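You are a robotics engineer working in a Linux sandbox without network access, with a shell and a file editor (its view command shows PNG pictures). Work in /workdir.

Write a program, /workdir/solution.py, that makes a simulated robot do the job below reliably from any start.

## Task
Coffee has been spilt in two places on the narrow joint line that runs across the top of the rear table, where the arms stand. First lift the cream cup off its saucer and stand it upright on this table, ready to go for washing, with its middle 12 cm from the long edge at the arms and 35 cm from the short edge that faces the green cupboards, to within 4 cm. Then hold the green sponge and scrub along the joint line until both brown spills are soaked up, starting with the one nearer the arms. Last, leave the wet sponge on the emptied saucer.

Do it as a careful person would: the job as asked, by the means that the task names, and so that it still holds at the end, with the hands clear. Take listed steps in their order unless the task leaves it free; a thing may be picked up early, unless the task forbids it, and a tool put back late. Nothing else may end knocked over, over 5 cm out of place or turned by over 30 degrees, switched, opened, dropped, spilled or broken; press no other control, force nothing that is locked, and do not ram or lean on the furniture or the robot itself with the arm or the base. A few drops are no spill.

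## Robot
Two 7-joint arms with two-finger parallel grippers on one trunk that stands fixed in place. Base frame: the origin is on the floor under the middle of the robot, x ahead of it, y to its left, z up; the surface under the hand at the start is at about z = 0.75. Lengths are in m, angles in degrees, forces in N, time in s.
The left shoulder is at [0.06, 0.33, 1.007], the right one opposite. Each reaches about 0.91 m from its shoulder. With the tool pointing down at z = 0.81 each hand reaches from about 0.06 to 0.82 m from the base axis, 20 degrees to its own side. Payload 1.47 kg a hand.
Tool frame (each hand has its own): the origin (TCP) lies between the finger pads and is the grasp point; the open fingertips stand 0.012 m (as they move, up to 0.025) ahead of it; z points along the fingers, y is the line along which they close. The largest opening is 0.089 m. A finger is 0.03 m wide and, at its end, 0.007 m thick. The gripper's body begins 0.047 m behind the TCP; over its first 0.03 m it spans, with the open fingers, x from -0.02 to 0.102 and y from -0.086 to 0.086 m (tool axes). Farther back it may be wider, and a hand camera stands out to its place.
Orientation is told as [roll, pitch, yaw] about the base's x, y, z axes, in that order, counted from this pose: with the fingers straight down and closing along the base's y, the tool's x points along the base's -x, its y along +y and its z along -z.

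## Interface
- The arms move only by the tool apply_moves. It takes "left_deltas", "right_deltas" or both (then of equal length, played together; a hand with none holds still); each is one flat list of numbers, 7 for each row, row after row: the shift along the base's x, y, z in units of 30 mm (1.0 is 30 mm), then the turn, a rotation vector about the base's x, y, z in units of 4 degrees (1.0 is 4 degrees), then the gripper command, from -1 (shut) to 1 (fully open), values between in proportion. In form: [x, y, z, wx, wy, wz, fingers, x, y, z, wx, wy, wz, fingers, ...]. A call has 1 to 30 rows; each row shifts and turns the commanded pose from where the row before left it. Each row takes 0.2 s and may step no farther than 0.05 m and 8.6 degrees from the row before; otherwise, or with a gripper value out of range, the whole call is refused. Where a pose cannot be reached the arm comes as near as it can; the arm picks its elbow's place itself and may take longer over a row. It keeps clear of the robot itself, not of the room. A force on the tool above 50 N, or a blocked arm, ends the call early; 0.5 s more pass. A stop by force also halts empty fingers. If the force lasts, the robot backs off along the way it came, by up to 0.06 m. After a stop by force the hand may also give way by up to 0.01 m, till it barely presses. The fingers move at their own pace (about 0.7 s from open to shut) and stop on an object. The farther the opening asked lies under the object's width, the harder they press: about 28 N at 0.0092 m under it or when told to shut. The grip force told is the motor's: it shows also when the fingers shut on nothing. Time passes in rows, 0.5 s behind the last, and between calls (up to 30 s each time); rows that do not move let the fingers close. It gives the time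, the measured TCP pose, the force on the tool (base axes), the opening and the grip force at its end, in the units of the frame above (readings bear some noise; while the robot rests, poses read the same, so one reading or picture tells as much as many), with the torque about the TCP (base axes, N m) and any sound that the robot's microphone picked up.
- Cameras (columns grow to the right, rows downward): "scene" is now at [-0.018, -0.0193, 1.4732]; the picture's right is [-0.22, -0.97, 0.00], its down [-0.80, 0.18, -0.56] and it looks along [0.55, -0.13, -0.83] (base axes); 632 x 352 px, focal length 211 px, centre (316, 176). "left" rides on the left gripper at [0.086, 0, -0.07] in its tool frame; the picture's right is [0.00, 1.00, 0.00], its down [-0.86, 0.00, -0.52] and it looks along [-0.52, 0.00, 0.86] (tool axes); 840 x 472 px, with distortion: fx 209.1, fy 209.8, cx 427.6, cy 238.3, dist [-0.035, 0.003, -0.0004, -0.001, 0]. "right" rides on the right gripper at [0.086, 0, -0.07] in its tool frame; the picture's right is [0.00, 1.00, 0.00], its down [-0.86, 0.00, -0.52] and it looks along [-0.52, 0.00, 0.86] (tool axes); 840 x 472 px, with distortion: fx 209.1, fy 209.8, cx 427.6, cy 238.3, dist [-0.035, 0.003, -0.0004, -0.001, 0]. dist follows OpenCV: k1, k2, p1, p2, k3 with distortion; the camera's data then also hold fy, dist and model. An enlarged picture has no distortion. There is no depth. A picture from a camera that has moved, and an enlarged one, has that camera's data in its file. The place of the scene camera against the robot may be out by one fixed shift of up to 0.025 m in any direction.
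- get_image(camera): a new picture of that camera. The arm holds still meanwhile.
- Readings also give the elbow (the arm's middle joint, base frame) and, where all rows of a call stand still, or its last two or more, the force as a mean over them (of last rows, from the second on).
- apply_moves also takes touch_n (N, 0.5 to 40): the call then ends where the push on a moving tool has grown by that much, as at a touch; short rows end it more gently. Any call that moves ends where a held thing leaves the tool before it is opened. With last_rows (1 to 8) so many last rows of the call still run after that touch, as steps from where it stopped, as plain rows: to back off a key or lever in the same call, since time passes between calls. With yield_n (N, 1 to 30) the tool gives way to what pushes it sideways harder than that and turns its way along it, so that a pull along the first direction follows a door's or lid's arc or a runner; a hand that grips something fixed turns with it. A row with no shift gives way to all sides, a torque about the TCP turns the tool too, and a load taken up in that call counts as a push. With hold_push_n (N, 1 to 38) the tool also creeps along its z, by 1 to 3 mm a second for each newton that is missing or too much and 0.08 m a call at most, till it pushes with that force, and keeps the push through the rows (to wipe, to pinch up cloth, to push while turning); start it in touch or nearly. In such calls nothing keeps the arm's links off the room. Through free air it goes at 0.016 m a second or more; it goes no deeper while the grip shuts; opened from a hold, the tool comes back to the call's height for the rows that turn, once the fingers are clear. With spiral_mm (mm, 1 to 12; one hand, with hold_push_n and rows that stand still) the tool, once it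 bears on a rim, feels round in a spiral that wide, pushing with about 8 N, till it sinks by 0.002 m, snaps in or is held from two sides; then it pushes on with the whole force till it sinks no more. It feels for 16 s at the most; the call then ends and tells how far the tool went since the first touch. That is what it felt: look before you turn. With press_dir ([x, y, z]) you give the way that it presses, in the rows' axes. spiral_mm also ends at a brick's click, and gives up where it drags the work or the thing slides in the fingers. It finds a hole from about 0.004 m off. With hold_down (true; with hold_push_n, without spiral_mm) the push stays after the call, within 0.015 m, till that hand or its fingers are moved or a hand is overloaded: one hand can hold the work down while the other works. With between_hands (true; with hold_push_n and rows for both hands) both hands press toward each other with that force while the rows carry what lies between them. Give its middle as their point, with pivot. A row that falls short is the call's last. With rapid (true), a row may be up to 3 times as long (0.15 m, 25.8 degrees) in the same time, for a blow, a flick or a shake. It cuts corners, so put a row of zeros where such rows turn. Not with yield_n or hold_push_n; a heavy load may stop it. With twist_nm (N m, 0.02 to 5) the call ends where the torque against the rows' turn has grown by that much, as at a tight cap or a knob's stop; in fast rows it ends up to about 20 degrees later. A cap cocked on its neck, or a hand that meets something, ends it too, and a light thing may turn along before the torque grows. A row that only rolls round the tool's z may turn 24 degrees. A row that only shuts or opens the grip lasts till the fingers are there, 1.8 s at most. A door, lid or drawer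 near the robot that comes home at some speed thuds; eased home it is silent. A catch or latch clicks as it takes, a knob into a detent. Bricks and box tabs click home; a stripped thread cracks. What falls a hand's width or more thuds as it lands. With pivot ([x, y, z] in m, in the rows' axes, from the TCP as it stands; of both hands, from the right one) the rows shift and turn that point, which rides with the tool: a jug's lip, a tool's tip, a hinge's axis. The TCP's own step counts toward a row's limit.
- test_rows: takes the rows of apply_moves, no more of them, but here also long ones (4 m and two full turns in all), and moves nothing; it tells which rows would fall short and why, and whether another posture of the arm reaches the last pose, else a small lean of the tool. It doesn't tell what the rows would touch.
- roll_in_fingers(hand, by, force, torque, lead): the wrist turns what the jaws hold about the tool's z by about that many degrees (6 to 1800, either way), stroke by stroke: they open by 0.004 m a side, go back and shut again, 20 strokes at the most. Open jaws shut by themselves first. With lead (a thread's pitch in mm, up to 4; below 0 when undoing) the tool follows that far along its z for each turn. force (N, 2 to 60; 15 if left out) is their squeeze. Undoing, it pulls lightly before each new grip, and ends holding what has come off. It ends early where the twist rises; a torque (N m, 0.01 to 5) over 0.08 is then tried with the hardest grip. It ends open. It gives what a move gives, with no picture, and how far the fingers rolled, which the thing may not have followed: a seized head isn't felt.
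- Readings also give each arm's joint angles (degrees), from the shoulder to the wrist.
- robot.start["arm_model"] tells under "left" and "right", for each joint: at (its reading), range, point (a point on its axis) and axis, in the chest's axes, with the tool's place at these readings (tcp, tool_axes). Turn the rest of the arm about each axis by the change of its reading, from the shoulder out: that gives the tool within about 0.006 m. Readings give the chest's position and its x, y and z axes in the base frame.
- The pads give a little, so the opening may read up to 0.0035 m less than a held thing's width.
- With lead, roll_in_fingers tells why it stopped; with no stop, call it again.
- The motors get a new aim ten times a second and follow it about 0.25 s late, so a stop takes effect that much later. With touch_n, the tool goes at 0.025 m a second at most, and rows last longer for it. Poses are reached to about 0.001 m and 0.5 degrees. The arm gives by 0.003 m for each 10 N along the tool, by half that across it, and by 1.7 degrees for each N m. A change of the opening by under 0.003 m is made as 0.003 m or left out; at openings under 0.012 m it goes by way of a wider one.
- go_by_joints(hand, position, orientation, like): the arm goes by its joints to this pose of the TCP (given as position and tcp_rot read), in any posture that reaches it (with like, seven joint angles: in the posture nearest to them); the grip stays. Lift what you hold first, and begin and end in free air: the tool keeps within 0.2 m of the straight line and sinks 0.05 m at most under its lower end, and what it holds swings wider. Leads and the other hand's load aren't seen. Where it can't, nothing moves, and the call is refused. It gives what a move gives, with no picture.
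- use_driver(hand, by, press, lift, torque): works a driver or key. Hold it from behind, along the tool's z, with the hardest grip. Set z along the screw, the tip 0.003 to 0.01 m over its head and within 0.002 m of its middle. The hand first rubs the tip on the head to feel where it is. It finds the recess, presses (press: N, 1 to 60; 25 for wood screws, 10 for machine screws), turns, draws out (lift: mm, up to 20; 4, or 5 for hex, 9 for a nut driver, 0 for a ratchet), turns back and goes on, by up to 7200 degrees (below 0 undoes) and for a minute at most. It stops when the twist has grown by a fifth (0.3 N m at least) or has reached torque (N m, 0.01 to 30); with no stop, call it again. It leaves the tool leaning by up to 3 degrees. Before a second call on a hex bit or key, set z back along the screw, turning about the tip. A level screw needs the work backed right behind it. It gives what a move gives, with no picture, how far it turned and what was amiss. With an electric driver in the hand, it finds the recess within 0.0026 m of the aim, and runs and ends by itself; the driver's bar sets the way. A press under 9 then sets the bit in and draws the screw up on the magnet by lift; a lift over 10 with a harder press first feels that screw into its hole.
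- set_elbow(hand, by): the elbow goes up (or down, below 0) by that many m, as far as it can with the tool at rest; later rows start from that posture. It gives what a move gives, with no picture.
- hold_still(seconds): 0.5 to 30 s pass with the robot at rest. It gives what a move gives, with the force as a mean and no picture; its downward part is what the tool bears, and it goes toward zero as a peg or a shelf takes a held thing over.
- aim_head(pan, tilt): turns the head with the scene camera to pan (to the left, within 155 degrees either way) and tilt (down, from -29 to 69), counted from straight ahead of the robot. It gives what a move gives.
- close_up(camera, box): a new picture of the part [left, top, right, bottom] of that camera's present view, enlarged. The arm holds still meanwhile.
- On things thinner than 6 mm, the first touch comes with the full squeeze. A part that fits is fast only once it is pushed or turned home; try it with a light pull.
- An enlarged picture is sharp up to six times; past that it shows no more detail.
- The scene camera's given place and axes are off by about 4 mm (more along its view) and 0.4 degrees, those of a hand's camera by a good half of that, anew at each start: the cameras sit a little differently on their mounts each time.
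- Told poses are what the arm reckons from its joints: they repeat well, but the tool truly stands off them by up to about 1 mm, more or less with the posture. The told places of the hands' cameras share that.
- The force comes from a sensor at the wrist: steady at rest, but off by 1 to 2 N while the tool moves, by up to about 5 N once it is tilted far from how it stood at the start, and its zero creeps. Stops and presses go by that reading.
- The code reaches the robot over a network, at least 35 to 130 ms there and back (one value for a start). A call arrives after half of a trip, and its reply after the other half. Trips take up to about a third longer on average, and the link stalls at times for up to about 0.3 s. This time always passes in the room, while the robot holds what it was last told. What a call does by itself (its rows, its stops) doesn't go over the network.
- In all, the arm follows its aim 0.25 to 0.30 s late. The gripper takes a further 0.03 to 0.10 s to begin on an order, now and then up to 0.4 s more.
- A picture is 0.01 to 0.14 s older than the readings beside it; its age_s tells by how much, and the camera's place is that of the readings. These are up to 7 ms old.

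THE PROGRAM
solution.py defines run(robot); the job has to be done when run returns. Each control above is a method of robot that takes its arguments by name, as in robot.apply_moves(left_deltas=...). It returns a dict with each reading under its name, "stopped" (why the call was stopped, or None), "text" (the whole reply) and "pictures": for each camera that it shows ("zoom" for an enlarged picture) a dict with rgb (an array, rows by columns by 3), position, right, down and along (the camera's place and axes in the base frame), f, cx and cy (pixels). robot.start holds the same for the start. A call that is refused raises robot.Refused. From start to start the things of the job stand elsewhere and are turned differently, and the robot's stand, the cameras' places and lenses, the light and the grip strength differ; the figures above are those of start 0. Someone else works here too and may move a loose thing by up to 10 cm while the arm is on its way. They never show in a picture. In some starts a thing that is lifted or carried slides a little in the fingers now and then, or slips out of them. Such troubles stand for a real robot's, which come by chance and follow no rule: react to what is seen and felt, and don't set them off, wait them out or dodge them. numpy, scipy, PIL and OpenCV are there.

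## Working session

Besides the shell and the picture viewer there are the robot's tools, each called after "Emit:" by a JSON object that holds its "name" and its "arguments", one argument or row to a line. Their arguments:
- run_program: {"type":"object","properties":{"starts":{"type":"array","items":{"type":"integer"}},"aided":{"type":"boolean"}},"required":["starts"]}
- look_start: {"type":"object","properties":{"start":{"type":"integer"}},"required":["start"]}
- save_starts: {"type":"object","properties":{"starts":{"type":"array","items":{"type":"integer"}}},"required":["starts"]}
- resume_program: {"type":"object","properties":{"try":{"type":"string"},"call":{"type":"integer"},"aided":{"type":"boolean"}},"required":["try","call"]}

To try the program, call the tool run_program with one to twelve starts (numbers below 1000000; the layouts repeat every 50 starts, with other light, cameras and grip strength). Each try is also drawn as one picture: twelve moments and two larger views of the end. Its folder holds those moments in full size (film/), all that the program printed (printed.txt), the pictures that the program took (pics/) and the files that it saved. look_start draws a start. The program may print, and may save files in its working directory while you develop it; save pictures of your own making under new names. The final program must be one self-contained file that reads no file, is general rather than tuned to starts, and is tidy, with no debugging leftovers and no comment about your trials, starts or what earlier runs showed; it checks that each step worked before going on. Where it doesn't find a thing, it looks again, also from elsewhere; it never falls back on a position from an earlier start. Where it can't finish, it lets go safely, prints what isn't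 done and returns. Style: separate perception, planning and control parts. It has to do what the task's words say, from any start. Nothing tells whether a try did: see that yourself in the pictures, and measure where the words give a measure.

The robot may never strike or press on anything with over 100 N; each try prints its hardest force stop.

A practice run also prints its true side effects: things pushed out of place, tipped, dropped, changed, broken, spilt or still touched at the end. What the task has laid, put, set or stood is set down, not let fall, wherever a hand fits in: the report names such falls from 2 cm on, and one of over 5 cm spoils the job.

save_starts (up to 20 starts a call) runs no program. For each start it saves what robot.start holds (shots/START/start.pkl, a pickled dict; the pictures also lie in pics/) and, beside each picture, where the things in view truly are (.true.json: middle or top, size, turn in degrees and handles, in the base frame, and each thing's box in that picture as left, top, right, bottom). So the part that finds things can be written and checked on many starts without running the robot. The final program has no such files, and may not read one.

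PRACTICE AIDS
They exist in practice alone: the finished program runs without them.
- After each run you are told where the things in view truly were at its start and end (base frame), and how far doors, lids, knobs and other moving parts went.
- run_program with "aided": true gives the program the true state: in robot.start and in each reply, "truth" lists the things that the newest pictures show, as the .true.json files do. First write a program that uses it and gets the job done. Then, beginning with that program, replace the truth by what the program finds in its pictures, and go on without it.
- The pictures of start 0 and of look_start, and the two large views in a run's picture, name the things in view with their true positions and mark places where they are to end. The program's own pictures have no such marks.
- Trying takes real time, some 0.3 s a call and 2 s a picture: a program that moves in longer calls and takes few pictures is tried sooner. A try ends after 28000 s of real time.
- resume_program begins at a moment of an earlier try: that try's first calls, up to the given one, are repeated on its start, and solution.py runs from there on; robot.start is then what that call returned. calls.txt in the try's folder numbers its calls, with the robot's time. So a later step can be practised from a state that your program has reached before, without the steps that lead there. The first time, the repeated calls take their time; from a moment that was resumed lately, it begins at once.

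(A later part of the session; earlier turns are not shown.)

View /workdir/pics/m1.png

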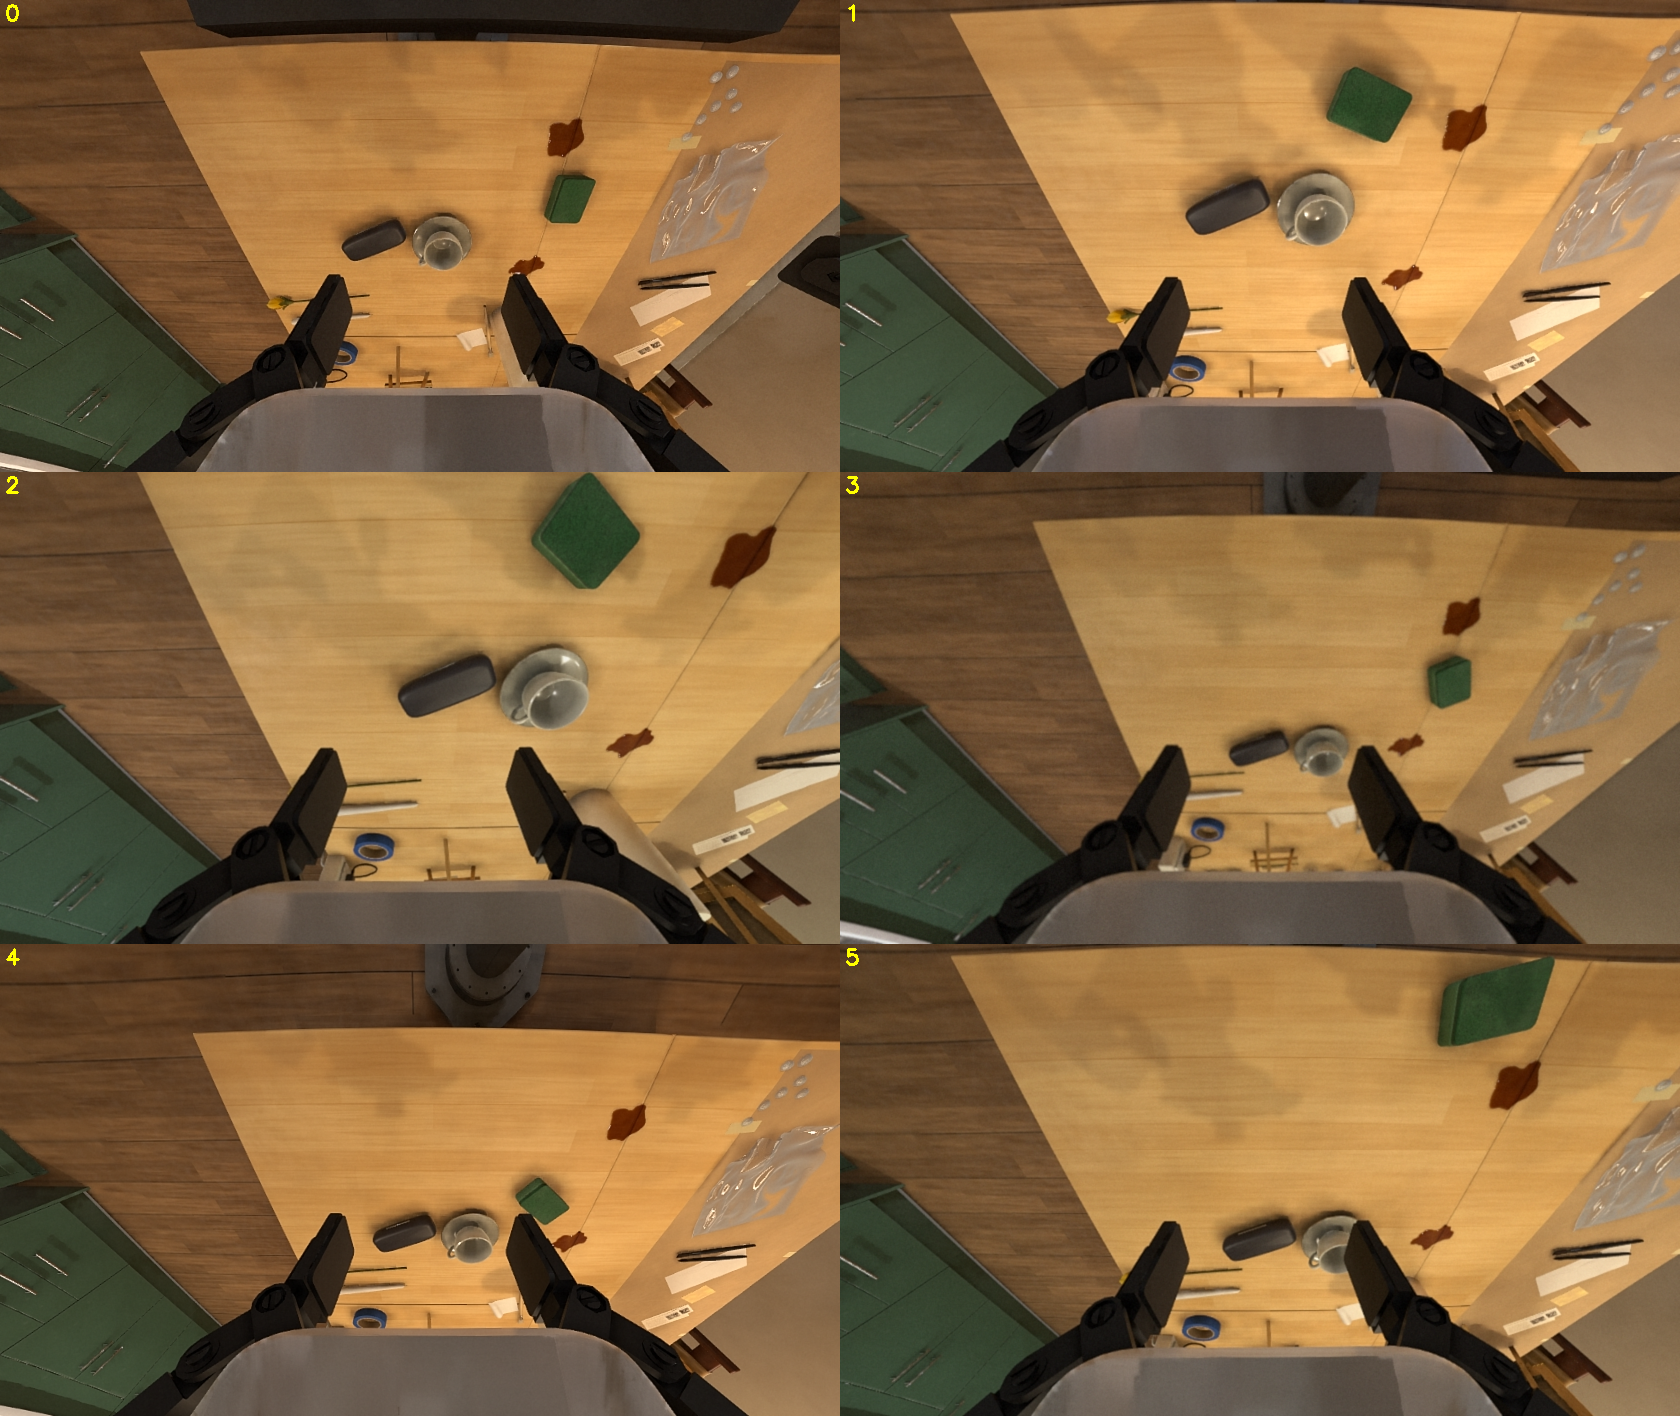

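View /workdir/pics/m2.png

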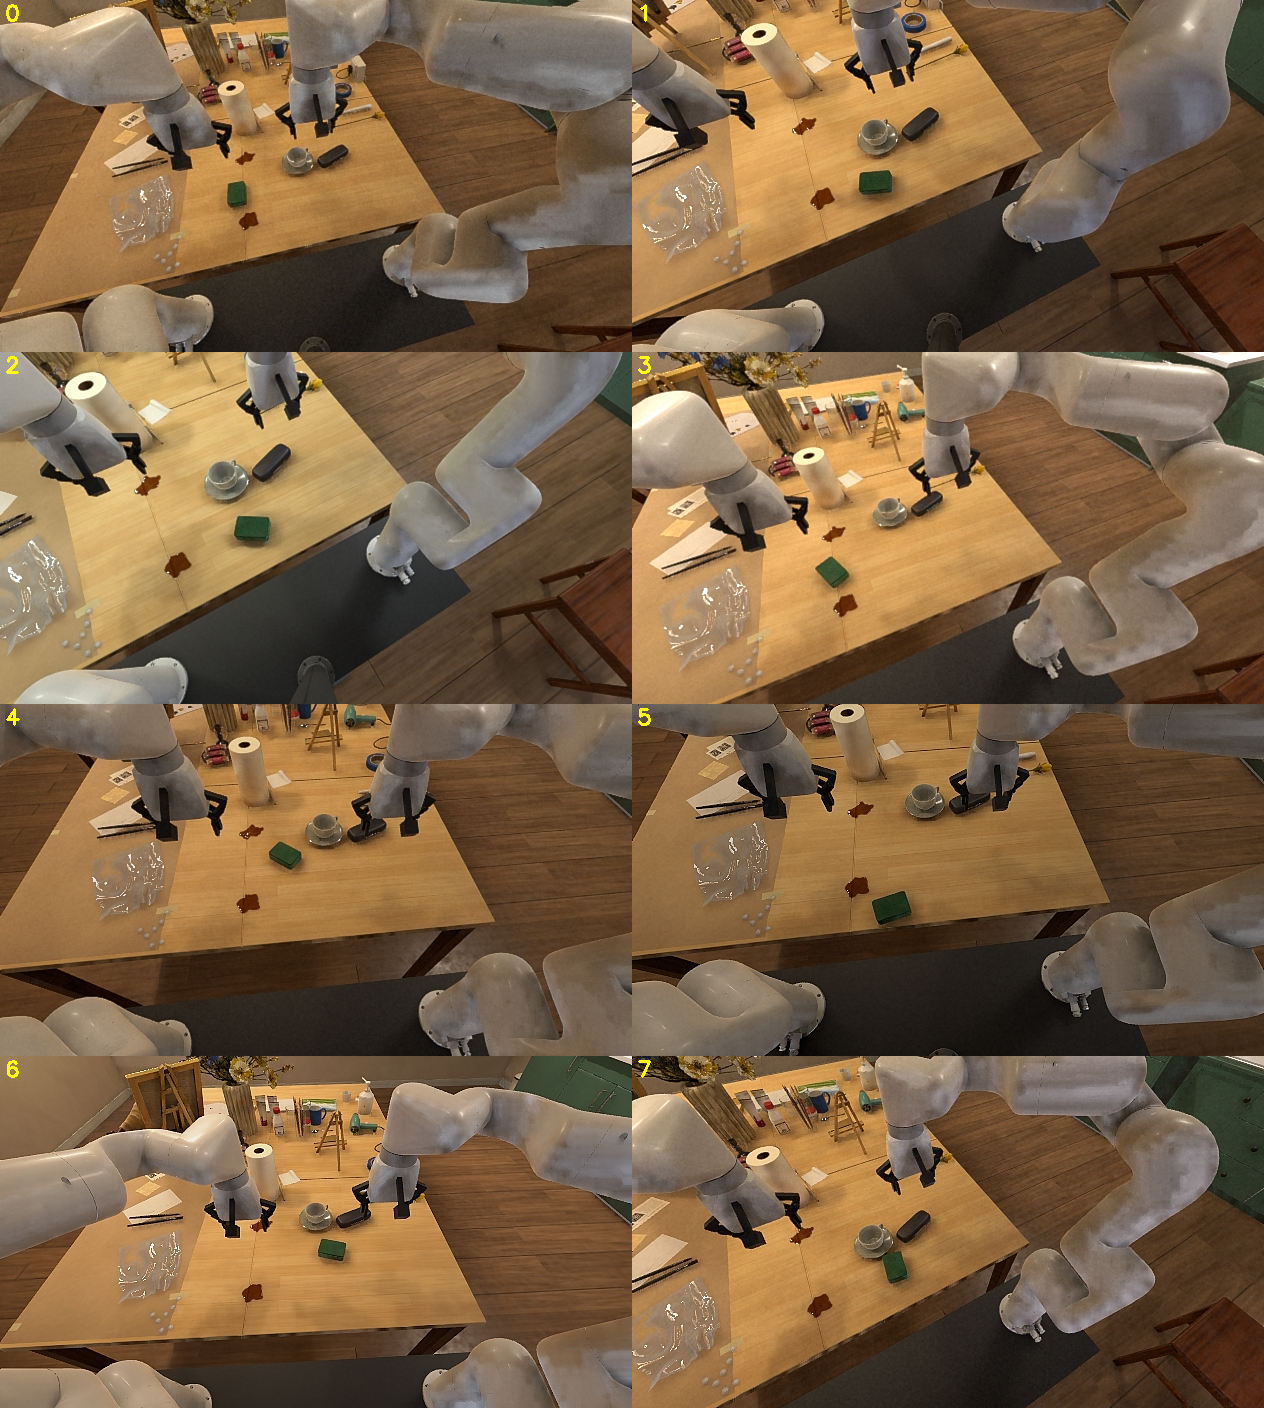

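```bash
cd /workdir; cat > geo.py <<'E'
import pickle,json,numpy as np,cv2
def project(p,P):
    P=np.asarray(P,float); d=P-np.asarray(p['position'])
    z=d@np.asarray(p['along']); x=d@np.asarray(p['right'])/z; y=d@np.asarray(p['down'])/z
    if p.get('dist') is not None:
        k1,k2,p1,p2,k3=p['dist']; r2=x*x+y*y; g=1+k1*r2+k2*r2**2+k3*r2**3
        x,y=x*g+2*p1*x*y+p2*(r2+2*x*x), y*g+p1*(r2+2*y*y)+2*p2*x*y
    return np.stack([p['cx']+p['f']*x,p['cy']+p.get('fy',p['f'])*y],-1),z
def ortho(p,x0,x1,y0,y1,z=0.75,res=0.001):
    xs=np.arange(x1,x0,-res); ys=np.arange(y1,y0,-res)
    X,Y=np.meshgrid(xs,ys,indexing='ij')
    uv,d=project(p,np.stack([X,Y,X*0+z],-1))
    uv[d<0.02]=-10
    return cv2.remap(p['rgb'],uv[...,0].astype('f4'),uv[...,1].astype('f4'),cv2.INTER_CUBIC)
def load(s):
    d=pickle.load(open(f'shots/{s}/start.pkl','rb')); T={}
    for c in ('scene','right','left'):
        for t in json.load(open(f'shots/{s}/pics/000_{c}.true.json'))['things']: T.setdefault(t['name'],t)
    return d,T
def loadpic(path):
    p=json.load(open(path[:-4]+'.json')); p['rgb']=cv2.imread(path)[:,:,::-1].copy()
    for k in('position','right','down','along'): p[k]=np.array(p[k])
    return p
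E
cat > o1.py <<'E'
from geo import *
ims=[]
for s,c in [(0,'right'),(0,'left'),(4,'right'),(4,'left')]:
    d,T=load(s); tx,ty,_=T['rear table']['top']
    x0=tx-0.346;y0=ty-0.7
    im=ortho(d['pictures'][c],x0-0.05,x0+0.75,y0-0.05,y0+0.95)[:,:,::-1].copy()
    for k in range(0,10):
        cv2.line(im,(950-100*k,0),(950-100*k,800),(255,0,0),1); cv2.line(im,(0,750-100*k),(1000,750-100*k),(255,0,0),1)
    ims.append(im)
cv2.imwrite('pics/o1.png',np.vstack([np.hstack(ims[:2]),np.hstack(ims[2:])]))
E
python3 o1.py
```

```text
(no output)
```

View /workdir/pics/o1.png

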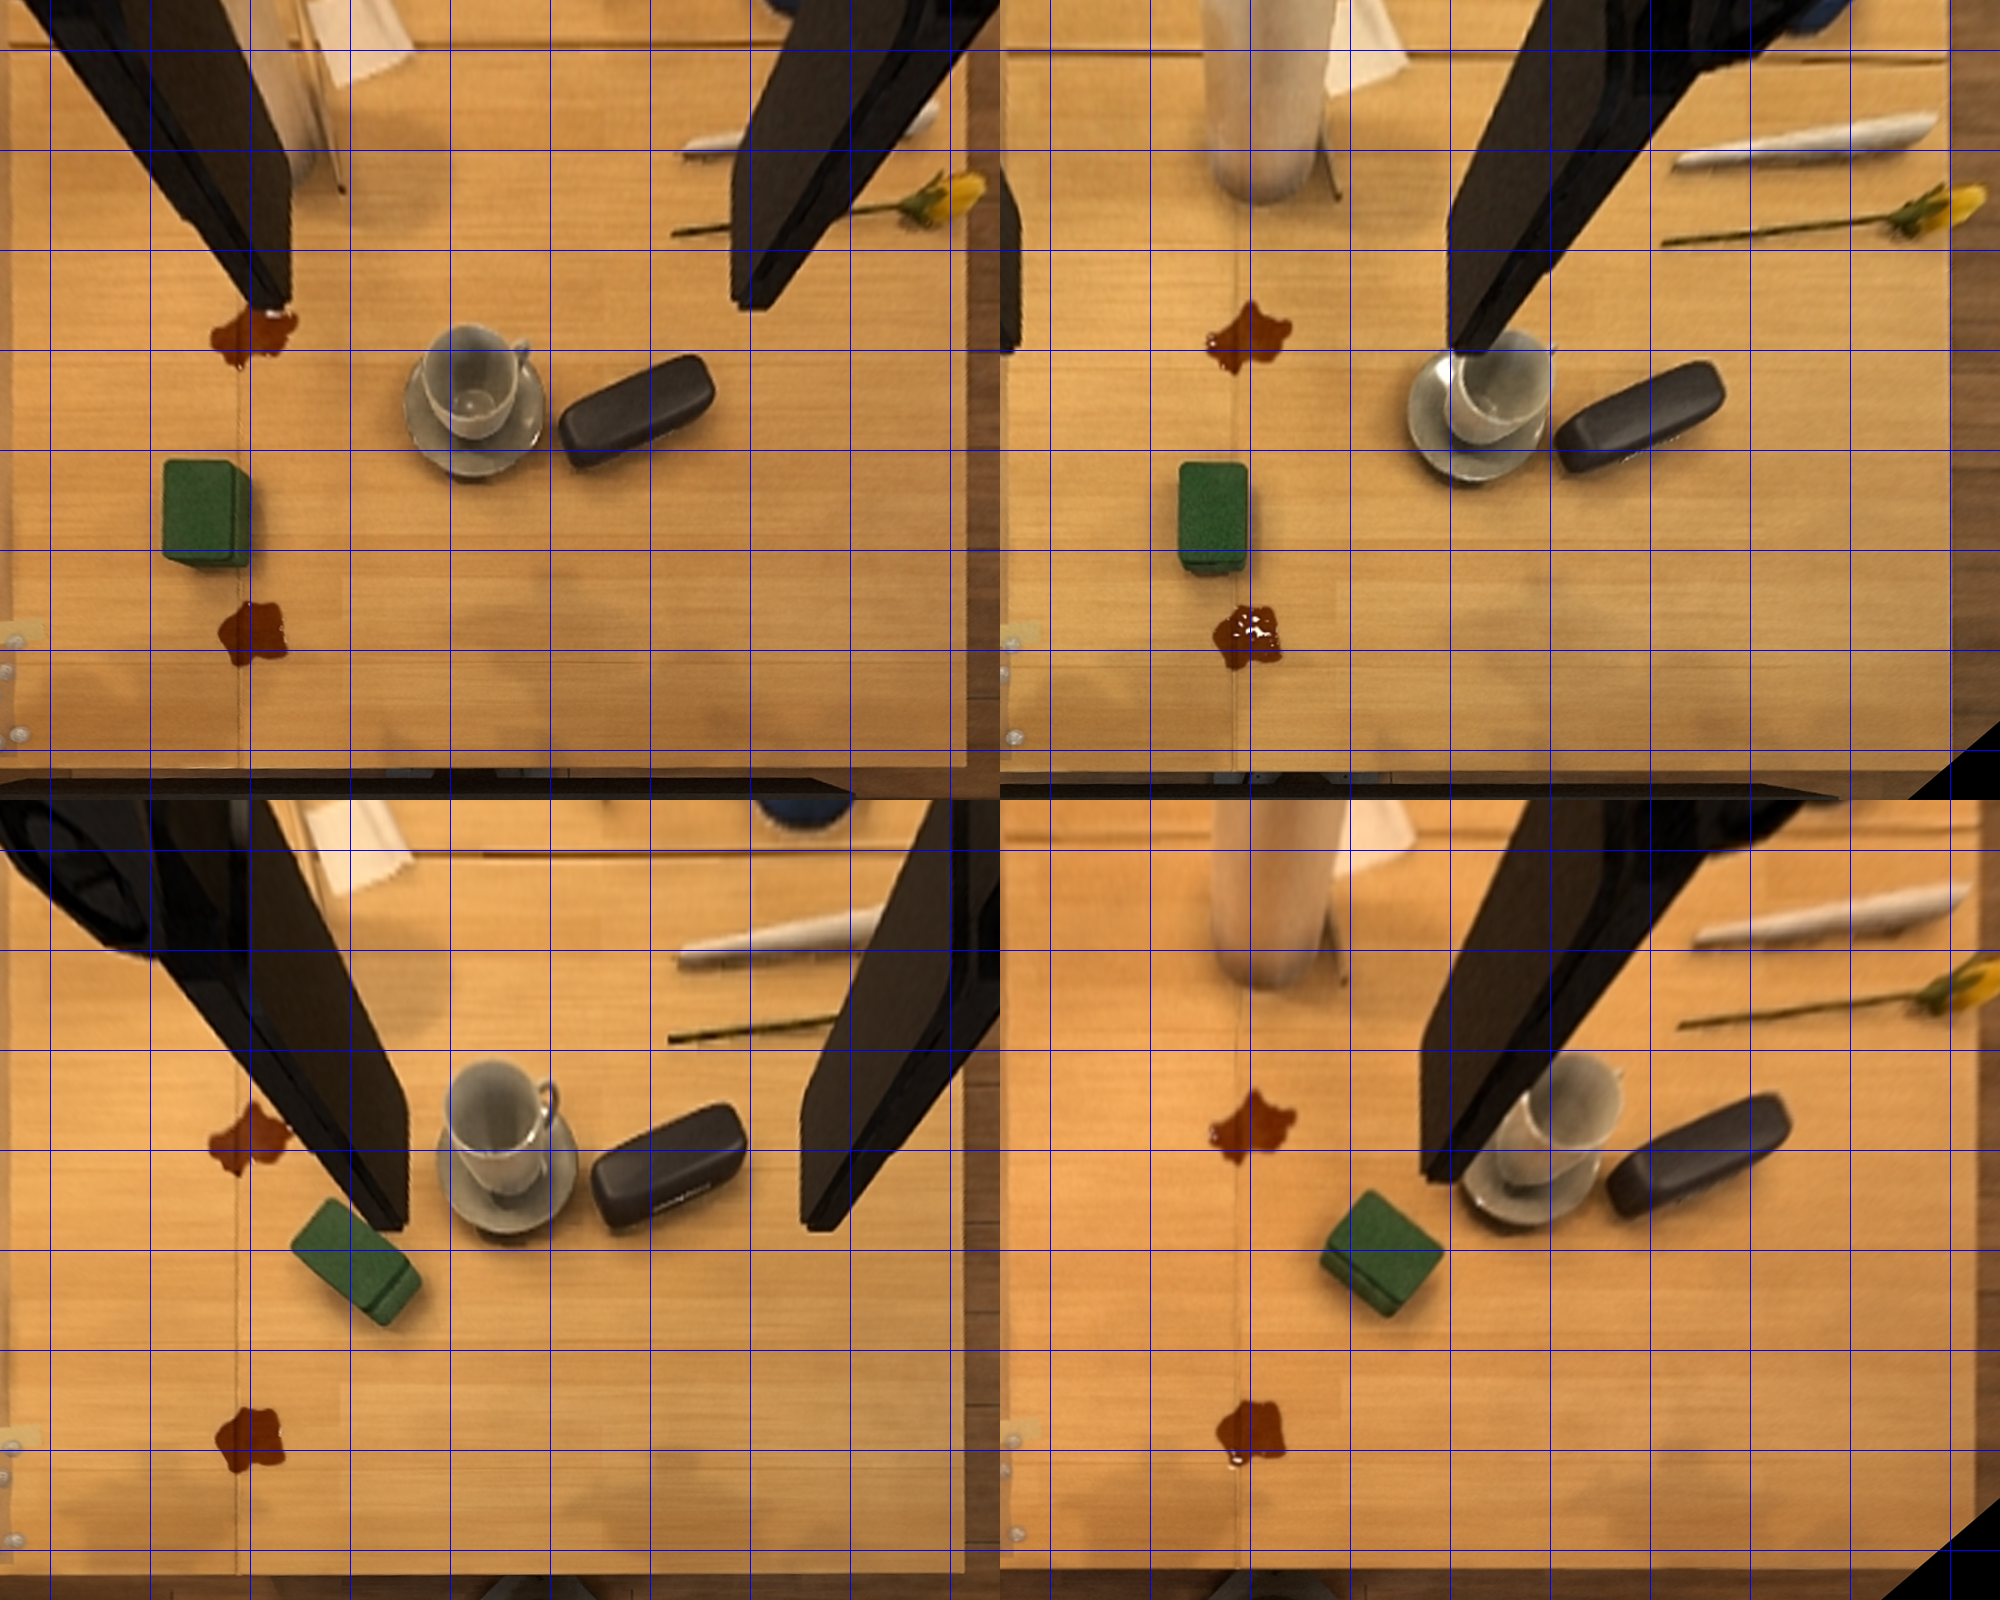

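Emit:
{"name": "look_start", "arguments": {
  "start": 4
}}

```text
time: 0.0
left_position: [0.4167, 0.2014, 1.0757]
left_tcp_rot: [0.0, 0.0, 0.1]
left_wrist_force: [0.0, 0.0, 0.0]
left_torque: [0.0, 0.0, 0.0]
left_grip_width: 0.0889
left_finger_force: 0.0
left_joint angles: [37.8, -20.1, -14.8, 118.5, -5.1, 81.0, -155.3]
left_elbow: [0.0261, 0.3731, 1.2999]
right_position: [0.4118, -0.2102, 1.0486]
right_tcp_rot: [-0.2, 0.0, 0.2]
right_wrist_force: [0.0, 0.0, 0.0]
right_torque: [0.0, 0.0, 0.0]
right_grip_width: 0.0889
right_finger_force: 0.1
right_joint angles: [79.5, -33.8, -46.6, 123.0, -24.2, 82.6, -138.5]
right_elbow: [0.0729, -0.468, 1.271]
chest position: [0.0, 0.0001, 1.007]
chest axes: [[1.0, 0.0004, 0.0], [-0.0004, 1.0, 0.0], [0.0, 0.0, 1.0]]
head pan, tilt: [-5.6, 54.5]
pictures: runs/002_start4/pics/000_scene.png, runs/002_start4/pics/000_right.png, runs/002_start4/pics/000_left.png
```

View /workdir/runs/002_start4/pics/000_right.png

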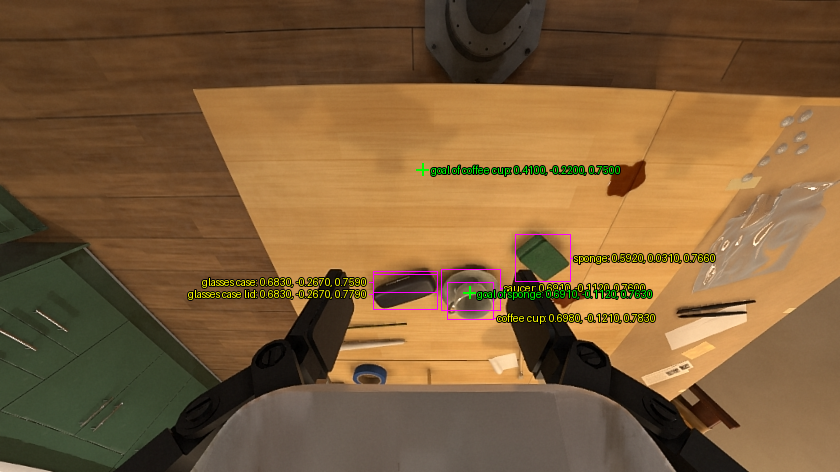

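```bash
cd /workdir; cat > lib0.py <<'E'
import numpy as np, cv2
from scipy.spatial.transform import Rotation as Rot
DOWN=np.diag([-1.,1,-1])
SH={'left':np.array([0.06,0.33,1.007]),'right':np.array([0.06,-0.33,1.007])}
def wrap(a): return (a+180)%360-180
def rot(yaw,tilt=0.):
    return (Rot.from_euler('z',yaw,degrees=True)*Rot.from_euler('y',tilt,degrees=True)).as_matrix()@DOWN
class Arm:
    def __init__(s,B,name):
        s.B=B;s.n=name;s.grip=2*B.r[name+'_grip_width']/0.089-1 if B.r[name+'_grip_width']<0.087 else 1.
    @property
    def pos(s): return np.array(s.B.r[s.n+'_position'])
    @property
    def R(s): return Rot.from_euler('xyz',s.B.r[s.n+'_tcp_rot'],degrees=True).as_matrix()@DOWN
    def heading(s,p):
        d=np.asarray(p)[:2]-SH[s.n][:2]; return np.degrees(np.arctan2(d[1],d[0]))
    def yt(s):
        R=s.R; y=R[:,1]; yaw=np.degrees(np.arctan2(-y[0],y[1]))
        M=Rot.from_euler('z',-yaw,degrees=True).as_matrix()@R@DOWN
        tilt=np.degrees(np.arctan2(M[0,2],M[0,0]))
        j7=s.B.r[s.n+'_joint angles'][6]*(1 if s.n=='left' else -1)
        g=s.heading(s.pos)+180+j7
        return g+wrap(yaw-g),tilt
    def rows(s,p,yaw,tilt,step,turn=8.):
        p0=s.pos;y0,t0=s.yt()
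        n=int(max(1,np.ceil(np.linalg.norm(p-p0)/step),np.ceil(np.hypot(yaw-y0,tilt-t0)/turn)))
        Rp=s.R;out=[]
        for i in range(1,n+1):
            Rn=rot(y0+(yaw-y0)*i/n,t0+(tilt-t0)*i/n)
            out.append(list((p-p0)/n/0.03)+list(Rot.from_matrix(Rn@Rp.T).as_rotvec(degrees=True)/4)+[s.grip]);Rp=Rn
        return out
    def play(s,rows,**k):
        for i in range(0,len(rows),30):
            r=s.B.call('apply_moves',**{s.n+'_deltas':[float(v) for row in rows[i:i+30] for v in row]},**k)
            if r['stopped']: break
        s.show()
        return r
    def show(s):
        r=s.B.r;n=s.n
        print(f"t={r['time']:.1f}",n,r[n+'_position'],r[n+'_tcp_rot'],'F',r[n+'_wrist_force'],'T',r[n+'_torque'],'w',r[n+'_grip_width'],r[n+'_finger_force'],'J',r[n+'_joint angles'],'STOP',r['stopped'])
    def go(s,p,yaw=None,tilt=None,step=0.04,**k):
        y0,t0=s.yt()
        return s.play(s.rows(np.array(p,float),y0 if yaw is None else yaw,t0 if tilt is None else tilt,step),**k)
    def fingers(s,w):
        s.grip=float(np.clip(2*w/0.089-1,-1,1))
        return s.play([[0]*6+[s.grip]]*2)
class Body:
    def __init__(s,robot):
        s.robot=robot;s.r=dict(robot.start);s.L=Arm(s,'left');s.Rr=Arm(s,'right');s.T={}
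        s.upd(robot.start)
    def upd(s,r):
        s.r.update(r)
        for t in r.get('truth') or []: s.T[t['name']]=t
    def call(s,name,**k):
        r=getattr(s.robot,name)(**k); s.upd(r); return r
    def pic(s,c): return s.call('get_image',camera=c)['pictures'][c]
    def zoom(s,c,box): return s.call('close_up',camera=c,box=[float(b) for b in box])['pictures']['zoom']
    def zoom_at(s,c,P,rad):
        p=s.pic(c); uv,z=project(p,P); h=rad*p['f']/z
        return s.zoom(c,[max(0,uv[0]-h),max(0,uv[1]-h),min(p['rgb'].shape[1],uv[0]+h),min(p['rgb'].shape[0],uv[1]+h)])
def project(p,P):
    P=np.asarray(P,float); d=P-np.asarray(p['position'])
    z=d@np.asarray(p['along']); x=d@np.asarray(p['right'])/z; y=d@np.asarray(p['down'])/z
    if p.get('dist') is not None:
        k1,k2,p1,p2,k3=p['dist']; r2=x*x+y*y; g=1+k1*r2+k2*r2**2+k3*r2**3
        x,y=x*g+2*p1*x*y+p2*(r2+2*x*x), y*g+p1*(r2+2*y*y)+2*p2*x*y
    return np.stack([p['cx']+p['f']*x,p['cy']+p.get('fy',p['f'])*y],-1),z
E
cat > e1.py <<'E'
def run(robot):
    B=Body(robot);L,R=B.L,B.Rr
    print(robot.start.get('truth'))
    c=np.array(B.T['saucer']['centre']); tx,ty,_=B.T['rear table']['top']
    goal=np.array([tx-0.367+0.12,ty-0.72+0.35])
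    print(R.yt(),L.yt())
    L.go([0.35,0.4,1.05],yaw=180)
    R.go([c[0]-0.1,c[1]-0.05,1.0],yaw=305)
    r=B.call('get_image',camera='right'); print(r['text']); print(r.keys())
    R.go([c[0],c[1],0.90],yaw=305)
    B.zoom_at('right',[c[0],c[1],0.79],0.09)
    R.go([c[0],c[1],0.85],yaw=305)
    z=B.zoom_at('right',[c[0],c[1],0.79],0.09); print({k:v for k,v in z.items() if k!='rgb'},z['rgb'].shape)
    L.go([0.50,0.17,0.86],yaw=150,tilt=30)
    B.zoom_at('left',[c[0],c[1],0.82],0.12)
    R.go([c[0],c[1],0.80],yaw=305,step=0.01,touch_n=5)
    B.zoom_at('left',[c[0],c[1],0.82],0.12)
    R.fingers(0.0)
    B.zoom_at('left',[c[0],c[1],0.82],0.12)
    B.pic('right')
    R.go([c[0],c[1],0.84],step=0.01)
    B.call('hold_still',seconds=1);R.show()
    B.zoom_at('left',[c[0],c[1],0.82],0.12)
    print(B.T['coffee cup'])
    L.go([0.35,0.4,1.05],yaw=180,tilt=0)
    R.go([goal[0],goal[1],0.84],step=0.02)
    B.pic('right')
    R.go([goal[0],goal[1],0.785],step=0.004,touch_n=3)
    R.fingers(0.089)
    R.go([goal[0],goal[1],0.9],step=0.02)
    B.pic('right')
    print(B.T['coffee cup'])
    R.go([0.35,-0.4,1.0])
    B.pic('scene')
E
cat lib0.py e1.py > solution.py
```

```text
(no output)
```

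Emit:
{"name": "run_program", "arguments": {
  "starts": [4],
  "aided": true
}}

```text
start 4: the program ran to its end; ended at 38 s after 32 calls; force stops 0; side effects: none; picture: runs/003_start4/film.png
truly, at the start (base frame, m): coffee cup middle [0.698, -0.121, 0.783], turned -55.0 degrees; rear table top [0.657, 0.15, 0.75], turned 90.0 degrees; sponge middle [0.592, 0.031, 0.766]; saucer middle [0.691, -0.112, 0.76], turned 90.0 degrees; glasses case lid middle [0.683, -0.267, 0.779], turned to -0.0 degrees (shut 0.0, open 95.0); glasses case middle [0.683, -0.267, 0.759], turned 114.0 degrees
truly, at the end (base frame, m): coffee cup middle [0.417, -0.228, 0.778], turned -55.0 degrees; rear table top [0.657, 0.15, 0.75], turned 90.0 degrees; sponge middle [0.592, 0.031, 0.766]; saucer middle [0.691, -0.112, 0.76], turned 90.0 degrees; plastic wrapping film middle [0.558, 0.53, 0.754], its own corners [[0.719, 0.476, 0.758], [0.642, 0.68, 0.754], [0.404, 0.574, 0.762], [0.475, 0.421, 0.782]], 90% lying open; glasses case lid middle [0.683, -0.267, 0.779], turned to -0.0 degrees (shut 0.0, open 95.0); glasses case middle [0.683, -0.267, 0.759], turned 114.0 degrees
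truly, parts that move: glasses case lid turns from 0 (shut) to 95 (open) degrees: -0 at the start, -0 to -0 on the way, -0 at the end; small easel prop leg turns from 0 (shut) to 39 (open) degrees: 38.9 at the start, 38.9 to 38.9 on the way, 38.9 at the end
'right': array([0.8198, 0.5727, 0.    ]), 'down': array([ 0.4906, -0.7024,  0.5157]), 'along': array([ 0.2954, -0.4227, -0.8568]), 'f': 404.5, 'cx': 420.5, 'cy': 217.8, 'age_s': 0.099} (475, 840, 3)
t=14.7 left [0.5005, 0.1701, 0.8599] [0.2, 29.8, 150.1] F [0.7, -0.7, -0.1] T [0.08, 0.09, 0.02] w 0.0889 0.0 J [27.2, -0.2, -1.6, 148.3, 47.4, 3.2, -51.2] STOP None
t=17.5 right [0.6912, -0.1128, 0.8001] [0.0, 0.1, -55.1] F [0.0, -0.4, 0.2] T [0.06, 0.0, 0.0] w 0.0889 0.1 J [45.8, 59.7, -45.8, 68.8, 42.0, 67.8, -125.3] STOP None
t=19.4 right [0.691, -0.1128, 0.8008] [0.0, 0.0, -55.1] F [0.0, -0.4, 0.2] T [0.06, 0.0, 0.0] w 0.0811 27.5 J [45.8, 59.7, -45.9, 68.8, 42.0, 67.8, -125.3] STOP None
t=21.1 right [0.6914, -0.1118, 0.8397] [0.0, 0.0, -55.1] F [0.3, -0.3, -1.6] T [0.05, 0.05, 0.0] w 0.0811 27.8 J [45.6, 56.6, -46.4, 67.1, 39.6, 71.6, -124.0] STOP None
t=22.7 right [0.6913, -0.1117, 0.8395] [0.0, 0.0, -55.1] F [0.2, -0.3, -1.7] T [0.04, 0.03, 0.0] w 0.0811 27.5 J [45.6, 56.6, -46.4, 67.1, 39.6, 71.6, -124.0] STOP None
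{'name': 'coffee cup', 'centre': [0.698, -0.12, 0.822], 'size': [0.108, 0.082, 0.057], 'yaw': -55.0, 'tilt': 0, 'foot_top_z': [0.794, 0.85]}
t=25.3 left [0.3489, 0.4006, 1.0502] [0.2, 0.4, 180.0] F [0.1, 0.4, -0.4] T [-0.05, 0.0, 0.0] w 0.0889 0.2 J [-7.7, -36.3, -4.6, 135.3, -2.5, 80.6, -11.1] STOP None
t=29.1 right [0.4091, -0.2209, 0.8393] [0.1, 0.0, -55.2] F [-0.5, -0.9, -1.8] T [0.12, -0.04, 0.01] w 0.0811 27.9 J [127.7, 20.8, -109.1, 147.2, 29.1, 43.6, -129.4] STOP None
t=32.4 right [0.411, -0.2195, 0.7968] [0.1, -0.1, -55.1] F [-0.1, 0.2, 0.8] T [0.07, 0.01, 0.0] w 0.0811 27.9 J [108.5, 12.0, -88.3, 149.1, 22.7, 32.5, -124.1] STOP stopped in row 13 (right hand): the force on the tool changed by as much as was asked; the commanded pose now lies on the row's line, as far along as the tool got
t=33.6 right [0.411, -0.2195, 0.7968] [0.1, -0.1, -55.1] F [0.1, -0.5, 0.1] T [0.08, 0.03, 0.01] w 0.0889 0.1 J [108.6, 12.0, -88.4, 149.1, 22.7, 32.5, -124.1] STOP None
t=36.1 right [0.4096, -0.2205, 0.8991] [0.0, 0.2, -55.0] F [-0.1, -0.4, 0.1] T [0.07, -0.01, -0.01] w 0.0889 0.0 J [134.7, 29.0, -120.4, 142.5, 30.0, 57.2, -131.6] STOP None
{'name': 'coffee cup', 'centre': [0.417, -0.228, 0.778], 'size': [0.108, 0.082, 0.057], 'yaw': -55.0, 'tilt': 0, 'foot_top_z': [0.75, 0.807]}
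t=38.2 right [0.3492, -0.4001, 0.9996] [0.1, 0.2, -55.0] F [0.3, 0.0, -0.4] T [0.0, 0.03, 0.01] w 0.0889 0.0 J [132.1, 40.7, -153.1, 142.5, 17.9, 75.8, -156.4] STOP None
```

```bash
cd /workdir; ls runs/003_start4 runs/003_start4/pics; head -c 4500 runs/003_start4/printed.txt | cut -c1-600; cat > mm.py <<'E'
import sys,cv2,numpy as np
out=sys.argv[1];n=int(sys.argv[2]);W=int(sys.argv[3]);fs=sys.argv[4:]
ims=[]
H=0
for f in fs:
    im=cv2.imread(f);s=W/im.shape[1]
    if im.shape[0]*s>W: s=W/im.shape[0]
    im=cv2.resize(im,None,fx=s,fy=s,interpolation=cv2.INTER_AREA)
    cv2.putText(im,'/'.join(f.split('/')[-3::2]) if f.count('/')>=2 else f,(4,14),0,0.45,(0,255,255),1);ims.append(im);H=max(H,im.shape[0])
rows=[]
for i in range(0,len(ims),n):
    h=max(x.shape[0] for x in ims[i:i+n]);r=np.zeros((h,W*n,3),'u1')
    for j,x in enumerate(ims[i:i+n]): r[:x.shape[0],j*W:j*W+x.shape[1]]=x[:,:W]
    rows.append(r)
cv2.imwrite(out,np.vstack(rows))
E
python3 mm.py pics/a.png 3 600 $(ls runs/003_start4/pics/*.png | grep -v 000_ | grep -v _left)
```

```text
runs/003_start4:
calls.txt
film
film.png
pics
printed.txt
solution.py

runs/003_start4/pics:
000_left.json
000_left.png
000_right.json
000_right.png
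000_scene.json
000_scene.png
004_right.json
004_right.png
007_right.json
007_right.png
008_zoom.json
008_zoom.png
010_right.json
010_right.png
011_zoom.json
011_zoom.png
013_left.json
013_left.png
014_zoom.json
014_zoom.png
017_left.json
017_left.png
018_zoom.json
018_zoom.png
020_left.json
020_left.png
021_zoom.json
021_zoom.png
022_right.json
022_right.png
026_left.json
026_left.png
027_zoom.json
027_zoom.png
031_right.json
031_right.png
036_right.json
036_right.png
038_scene.json
038_scene.png
[{'name': 'coffee cup', 'centre': [0.698, -0.121, 0.783], 'size': [0.108, 0.082, 0.057], 'yaw': -55.0, 'tilt': 0, 'foot_top_z': [0.755, 0.812]}, {'name': 'rear table', 'top': [0.657, 0.15, 0.75], 'size': [1.4, 0.692], 'yaw': 90.0}, {'name': 'sponge', 'centre': [0.592, 0.031, 0.766], 'corners': [[0.54, 0.016, 0.753], [0.587, -0.022, 0.767], [0.644, 0.047, 0.779], [0.597, 0.085, 0.753]], 'top_z': 0.782}, {'name': 'saucer', 'centre': [0.691, -0.112, 0.76], 'size': [0.136, 0.133, 0.021], 'yaw': 90.0, 'tilt': 0, 'foot_top_z': [0.75, 0.771]}, {'name': 'glasses case lid', 'centre': [0.683, -0.267, 0.
(np.float64(360.2), np.float64(-8.547469520283433e-21)) (np.float64(0.09999999999999432), np.float64(0.0))
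t=5.2 left [0.35, 0.3999, 1.0505] [0.1, 0.0, -179.9] F [0.2, -0.1, -0.2] T [0.01, 0.03, 0.0] w 0.0889 0.0 J [-9.3, -35.7, -3.1, 134.8, -1.8, 80.9, -11.5] STOP None
t=8.0 right [0.5903, -0.1628, 1.0006] [0.1, 0.1, -55.2] F [0.0, -0.1, -0.2] T [0.02, 0.01, 0.0] w 0.0889 0.0 J [67.0, 28.1, -63.3, 90.5, 25.7, 77.3, -124.1] STOP None
taken
dict_keys(['stopped', 'text', 'taken', 'truth', 'pictures'])
t=10.5 right [0.6917, -0.1119, 0.9] [-0.2, -0.1, -54.8] F [0.0, -0.3, 0.0] T [0.05, -0.01, 0.0] w 0.0889 0.0 J [44.8, 54.1, -49.0, 61.4, 38.3, 79.4, -122.8] STOP None
t=12.1 right [0.6911, -0.1111, 0.8499] [0.0, 0.0, -55.1] F [0.1, -0.3, 0.3] T [0.05, 0.02, 0.0] w 0.0889 0.1 J [45.5, 56.0, -46.8, 66.4, 39.3, 72.8, -123.7] STOP None
{'position': array([ 0.6416, -0.0405,  0.9206]), 'right': array([0.8198, 0.5727, 0.    ]), 'down': array([ 0.4906, -0.7024,  0.5157]), 'along': array([ 0.2954, -0.4227, -0.8568]), 'f': 404.5, 'cx': 420.5, 'cy': 217.8, 'age_s': 0.099} (475, 840, 3)
t=14.7 left [0.5005, 0.1701, 0.8599] [0.2, 29.8, 150.1] F [0.7, -0.7, -0.1] T [0.08, 0.09, 0.02] w 0.0889 0.0 J [27.2, -0.2, -1.6, 148.3, 47.4, 3.2, -51.2] STOP None
t=17.5 right [0.6912, -0.1128, 0.8001] [0.0, 0.1, -55.1] F [0.0, -0.4, 0.2] T [0.06, 0.0, 0.0] w 0.0889 0.1 J [45.8, 59.7, -45.8, 68.8, 42.0, 67.8, -125.3] STOP None
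t=19.4 right [0.691, -0.1128, 0.8008] [0.0, 0.0, -55.1] F [0.0, -0.4, 0.2] T [0.06, 0.0, 0.0] w 0.0811 27.5 J [45.8, 59.7, -45.9, 68.8, 42.0, 67.8, -125.3] STOP None
t=21.1 right [0.6914, -0.1118, 0.8397] [0.0, 0.0, -55.1] F [0.3, -0.3, -1.6] T [0.05, 0.05, 0.0] w 0.0811 27.8 J [45.6, 56.6, -46.4, 67.1, 39.6, 71.6, -124.0] STOP None
t=22.7 right [0.6913, -0.1117, 0.8395] [0.0, 0.0, -55.1] F [0.2, -0.3, -1.7] T [0.04, 0.03, 0.0] w 0.0811 27.5 J [45.6, 56.6, -46.4, 67.1, 39.6, 71.6, -124.0] STOP None
{'name': 'coffee cup', 'centre': [0.698, -0.12, 0.822], 'size': [0.108, 0.082, 0.057], 'yaw': -55.0, 'tilt': 0, 'foot_top_z': [0.794, 0.85]}
t=25.3 left [0.3489, 0.4006, 1.0502] [0.2, 0.4, 180.0] F [0.1, 0.4, -0.4] T [-0.05, 0.0, 0.0] w 0.0889 0.2 J [-7.7, -36.3, -4.6, 135.3, -2.5, 80.6, -11.1] STOP None
t=29.1 right [0.4091, -0.2209, 0.8393] [0.1, 0.0, -55.2] F [-0.5, -0.9, -1.8] T [0.12, -0.04, 0.01] w 0.0811 27.9 J [127.7, 20.8, -109.1, 147.2, 29.1, 43.6, -129.4] STOP None
t=32.4 right [0.411, -0.2195, 0.7968] [0.1, -0.1, -55.1] F [-0.1, 0.2, 0.8] T [0.07, 0.01, 0.0] w 0.0811 27.9 J [108.5, 12.0, -88.3, 149.1, 22.7, 32.5, -124.1] STOP stopped in row 13 (right hand): the force on the tool changed by as much as was asked; the commanded pose now lies on the row's line, as far along as the tool got
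t=33.6 right [0.411, -0.2195, 0.7968] [0.1, -0.1, -55.1] F [0.1, -0.5, 0.1] T [0.08, 0.03, 0.01] w 0.0889 0.1 J [108.6, 12.0, -88.4, 149.1, 22.7, 32.5, -124.1] STOP None
t=36.1 right [0.4096, -0.2205, 0.8991] [0.0, 0.2, -55.0] F [-0.1, -0.4, 0.1] T [0.07, -0.01, -0.01] w 0.0889 0.0 J [134.7, 29.0, -120.4, 142.5, 30.0, 57.2, -131.6] STOP None
{'name': 'coffee cup', 'centre': [0.417, -0.228, 0.778], 'size': [0.108, 0.082, 0.057], 'yaw': -55.0, 'tilt': 0, 'foot_top_z': [0.75, 0.807]}
t=38.2 right [0.3492, -0.4001, 0.9996] [0.1, 0.2, -55.0] F [0.3, 0.0, -0.4] T [0.0, 0.03, 0.01] w 0.0889 0.0 J [132.1, 40.7, -153.1, 142.5, 17.9, 75.8, -156.4] STOP None
```

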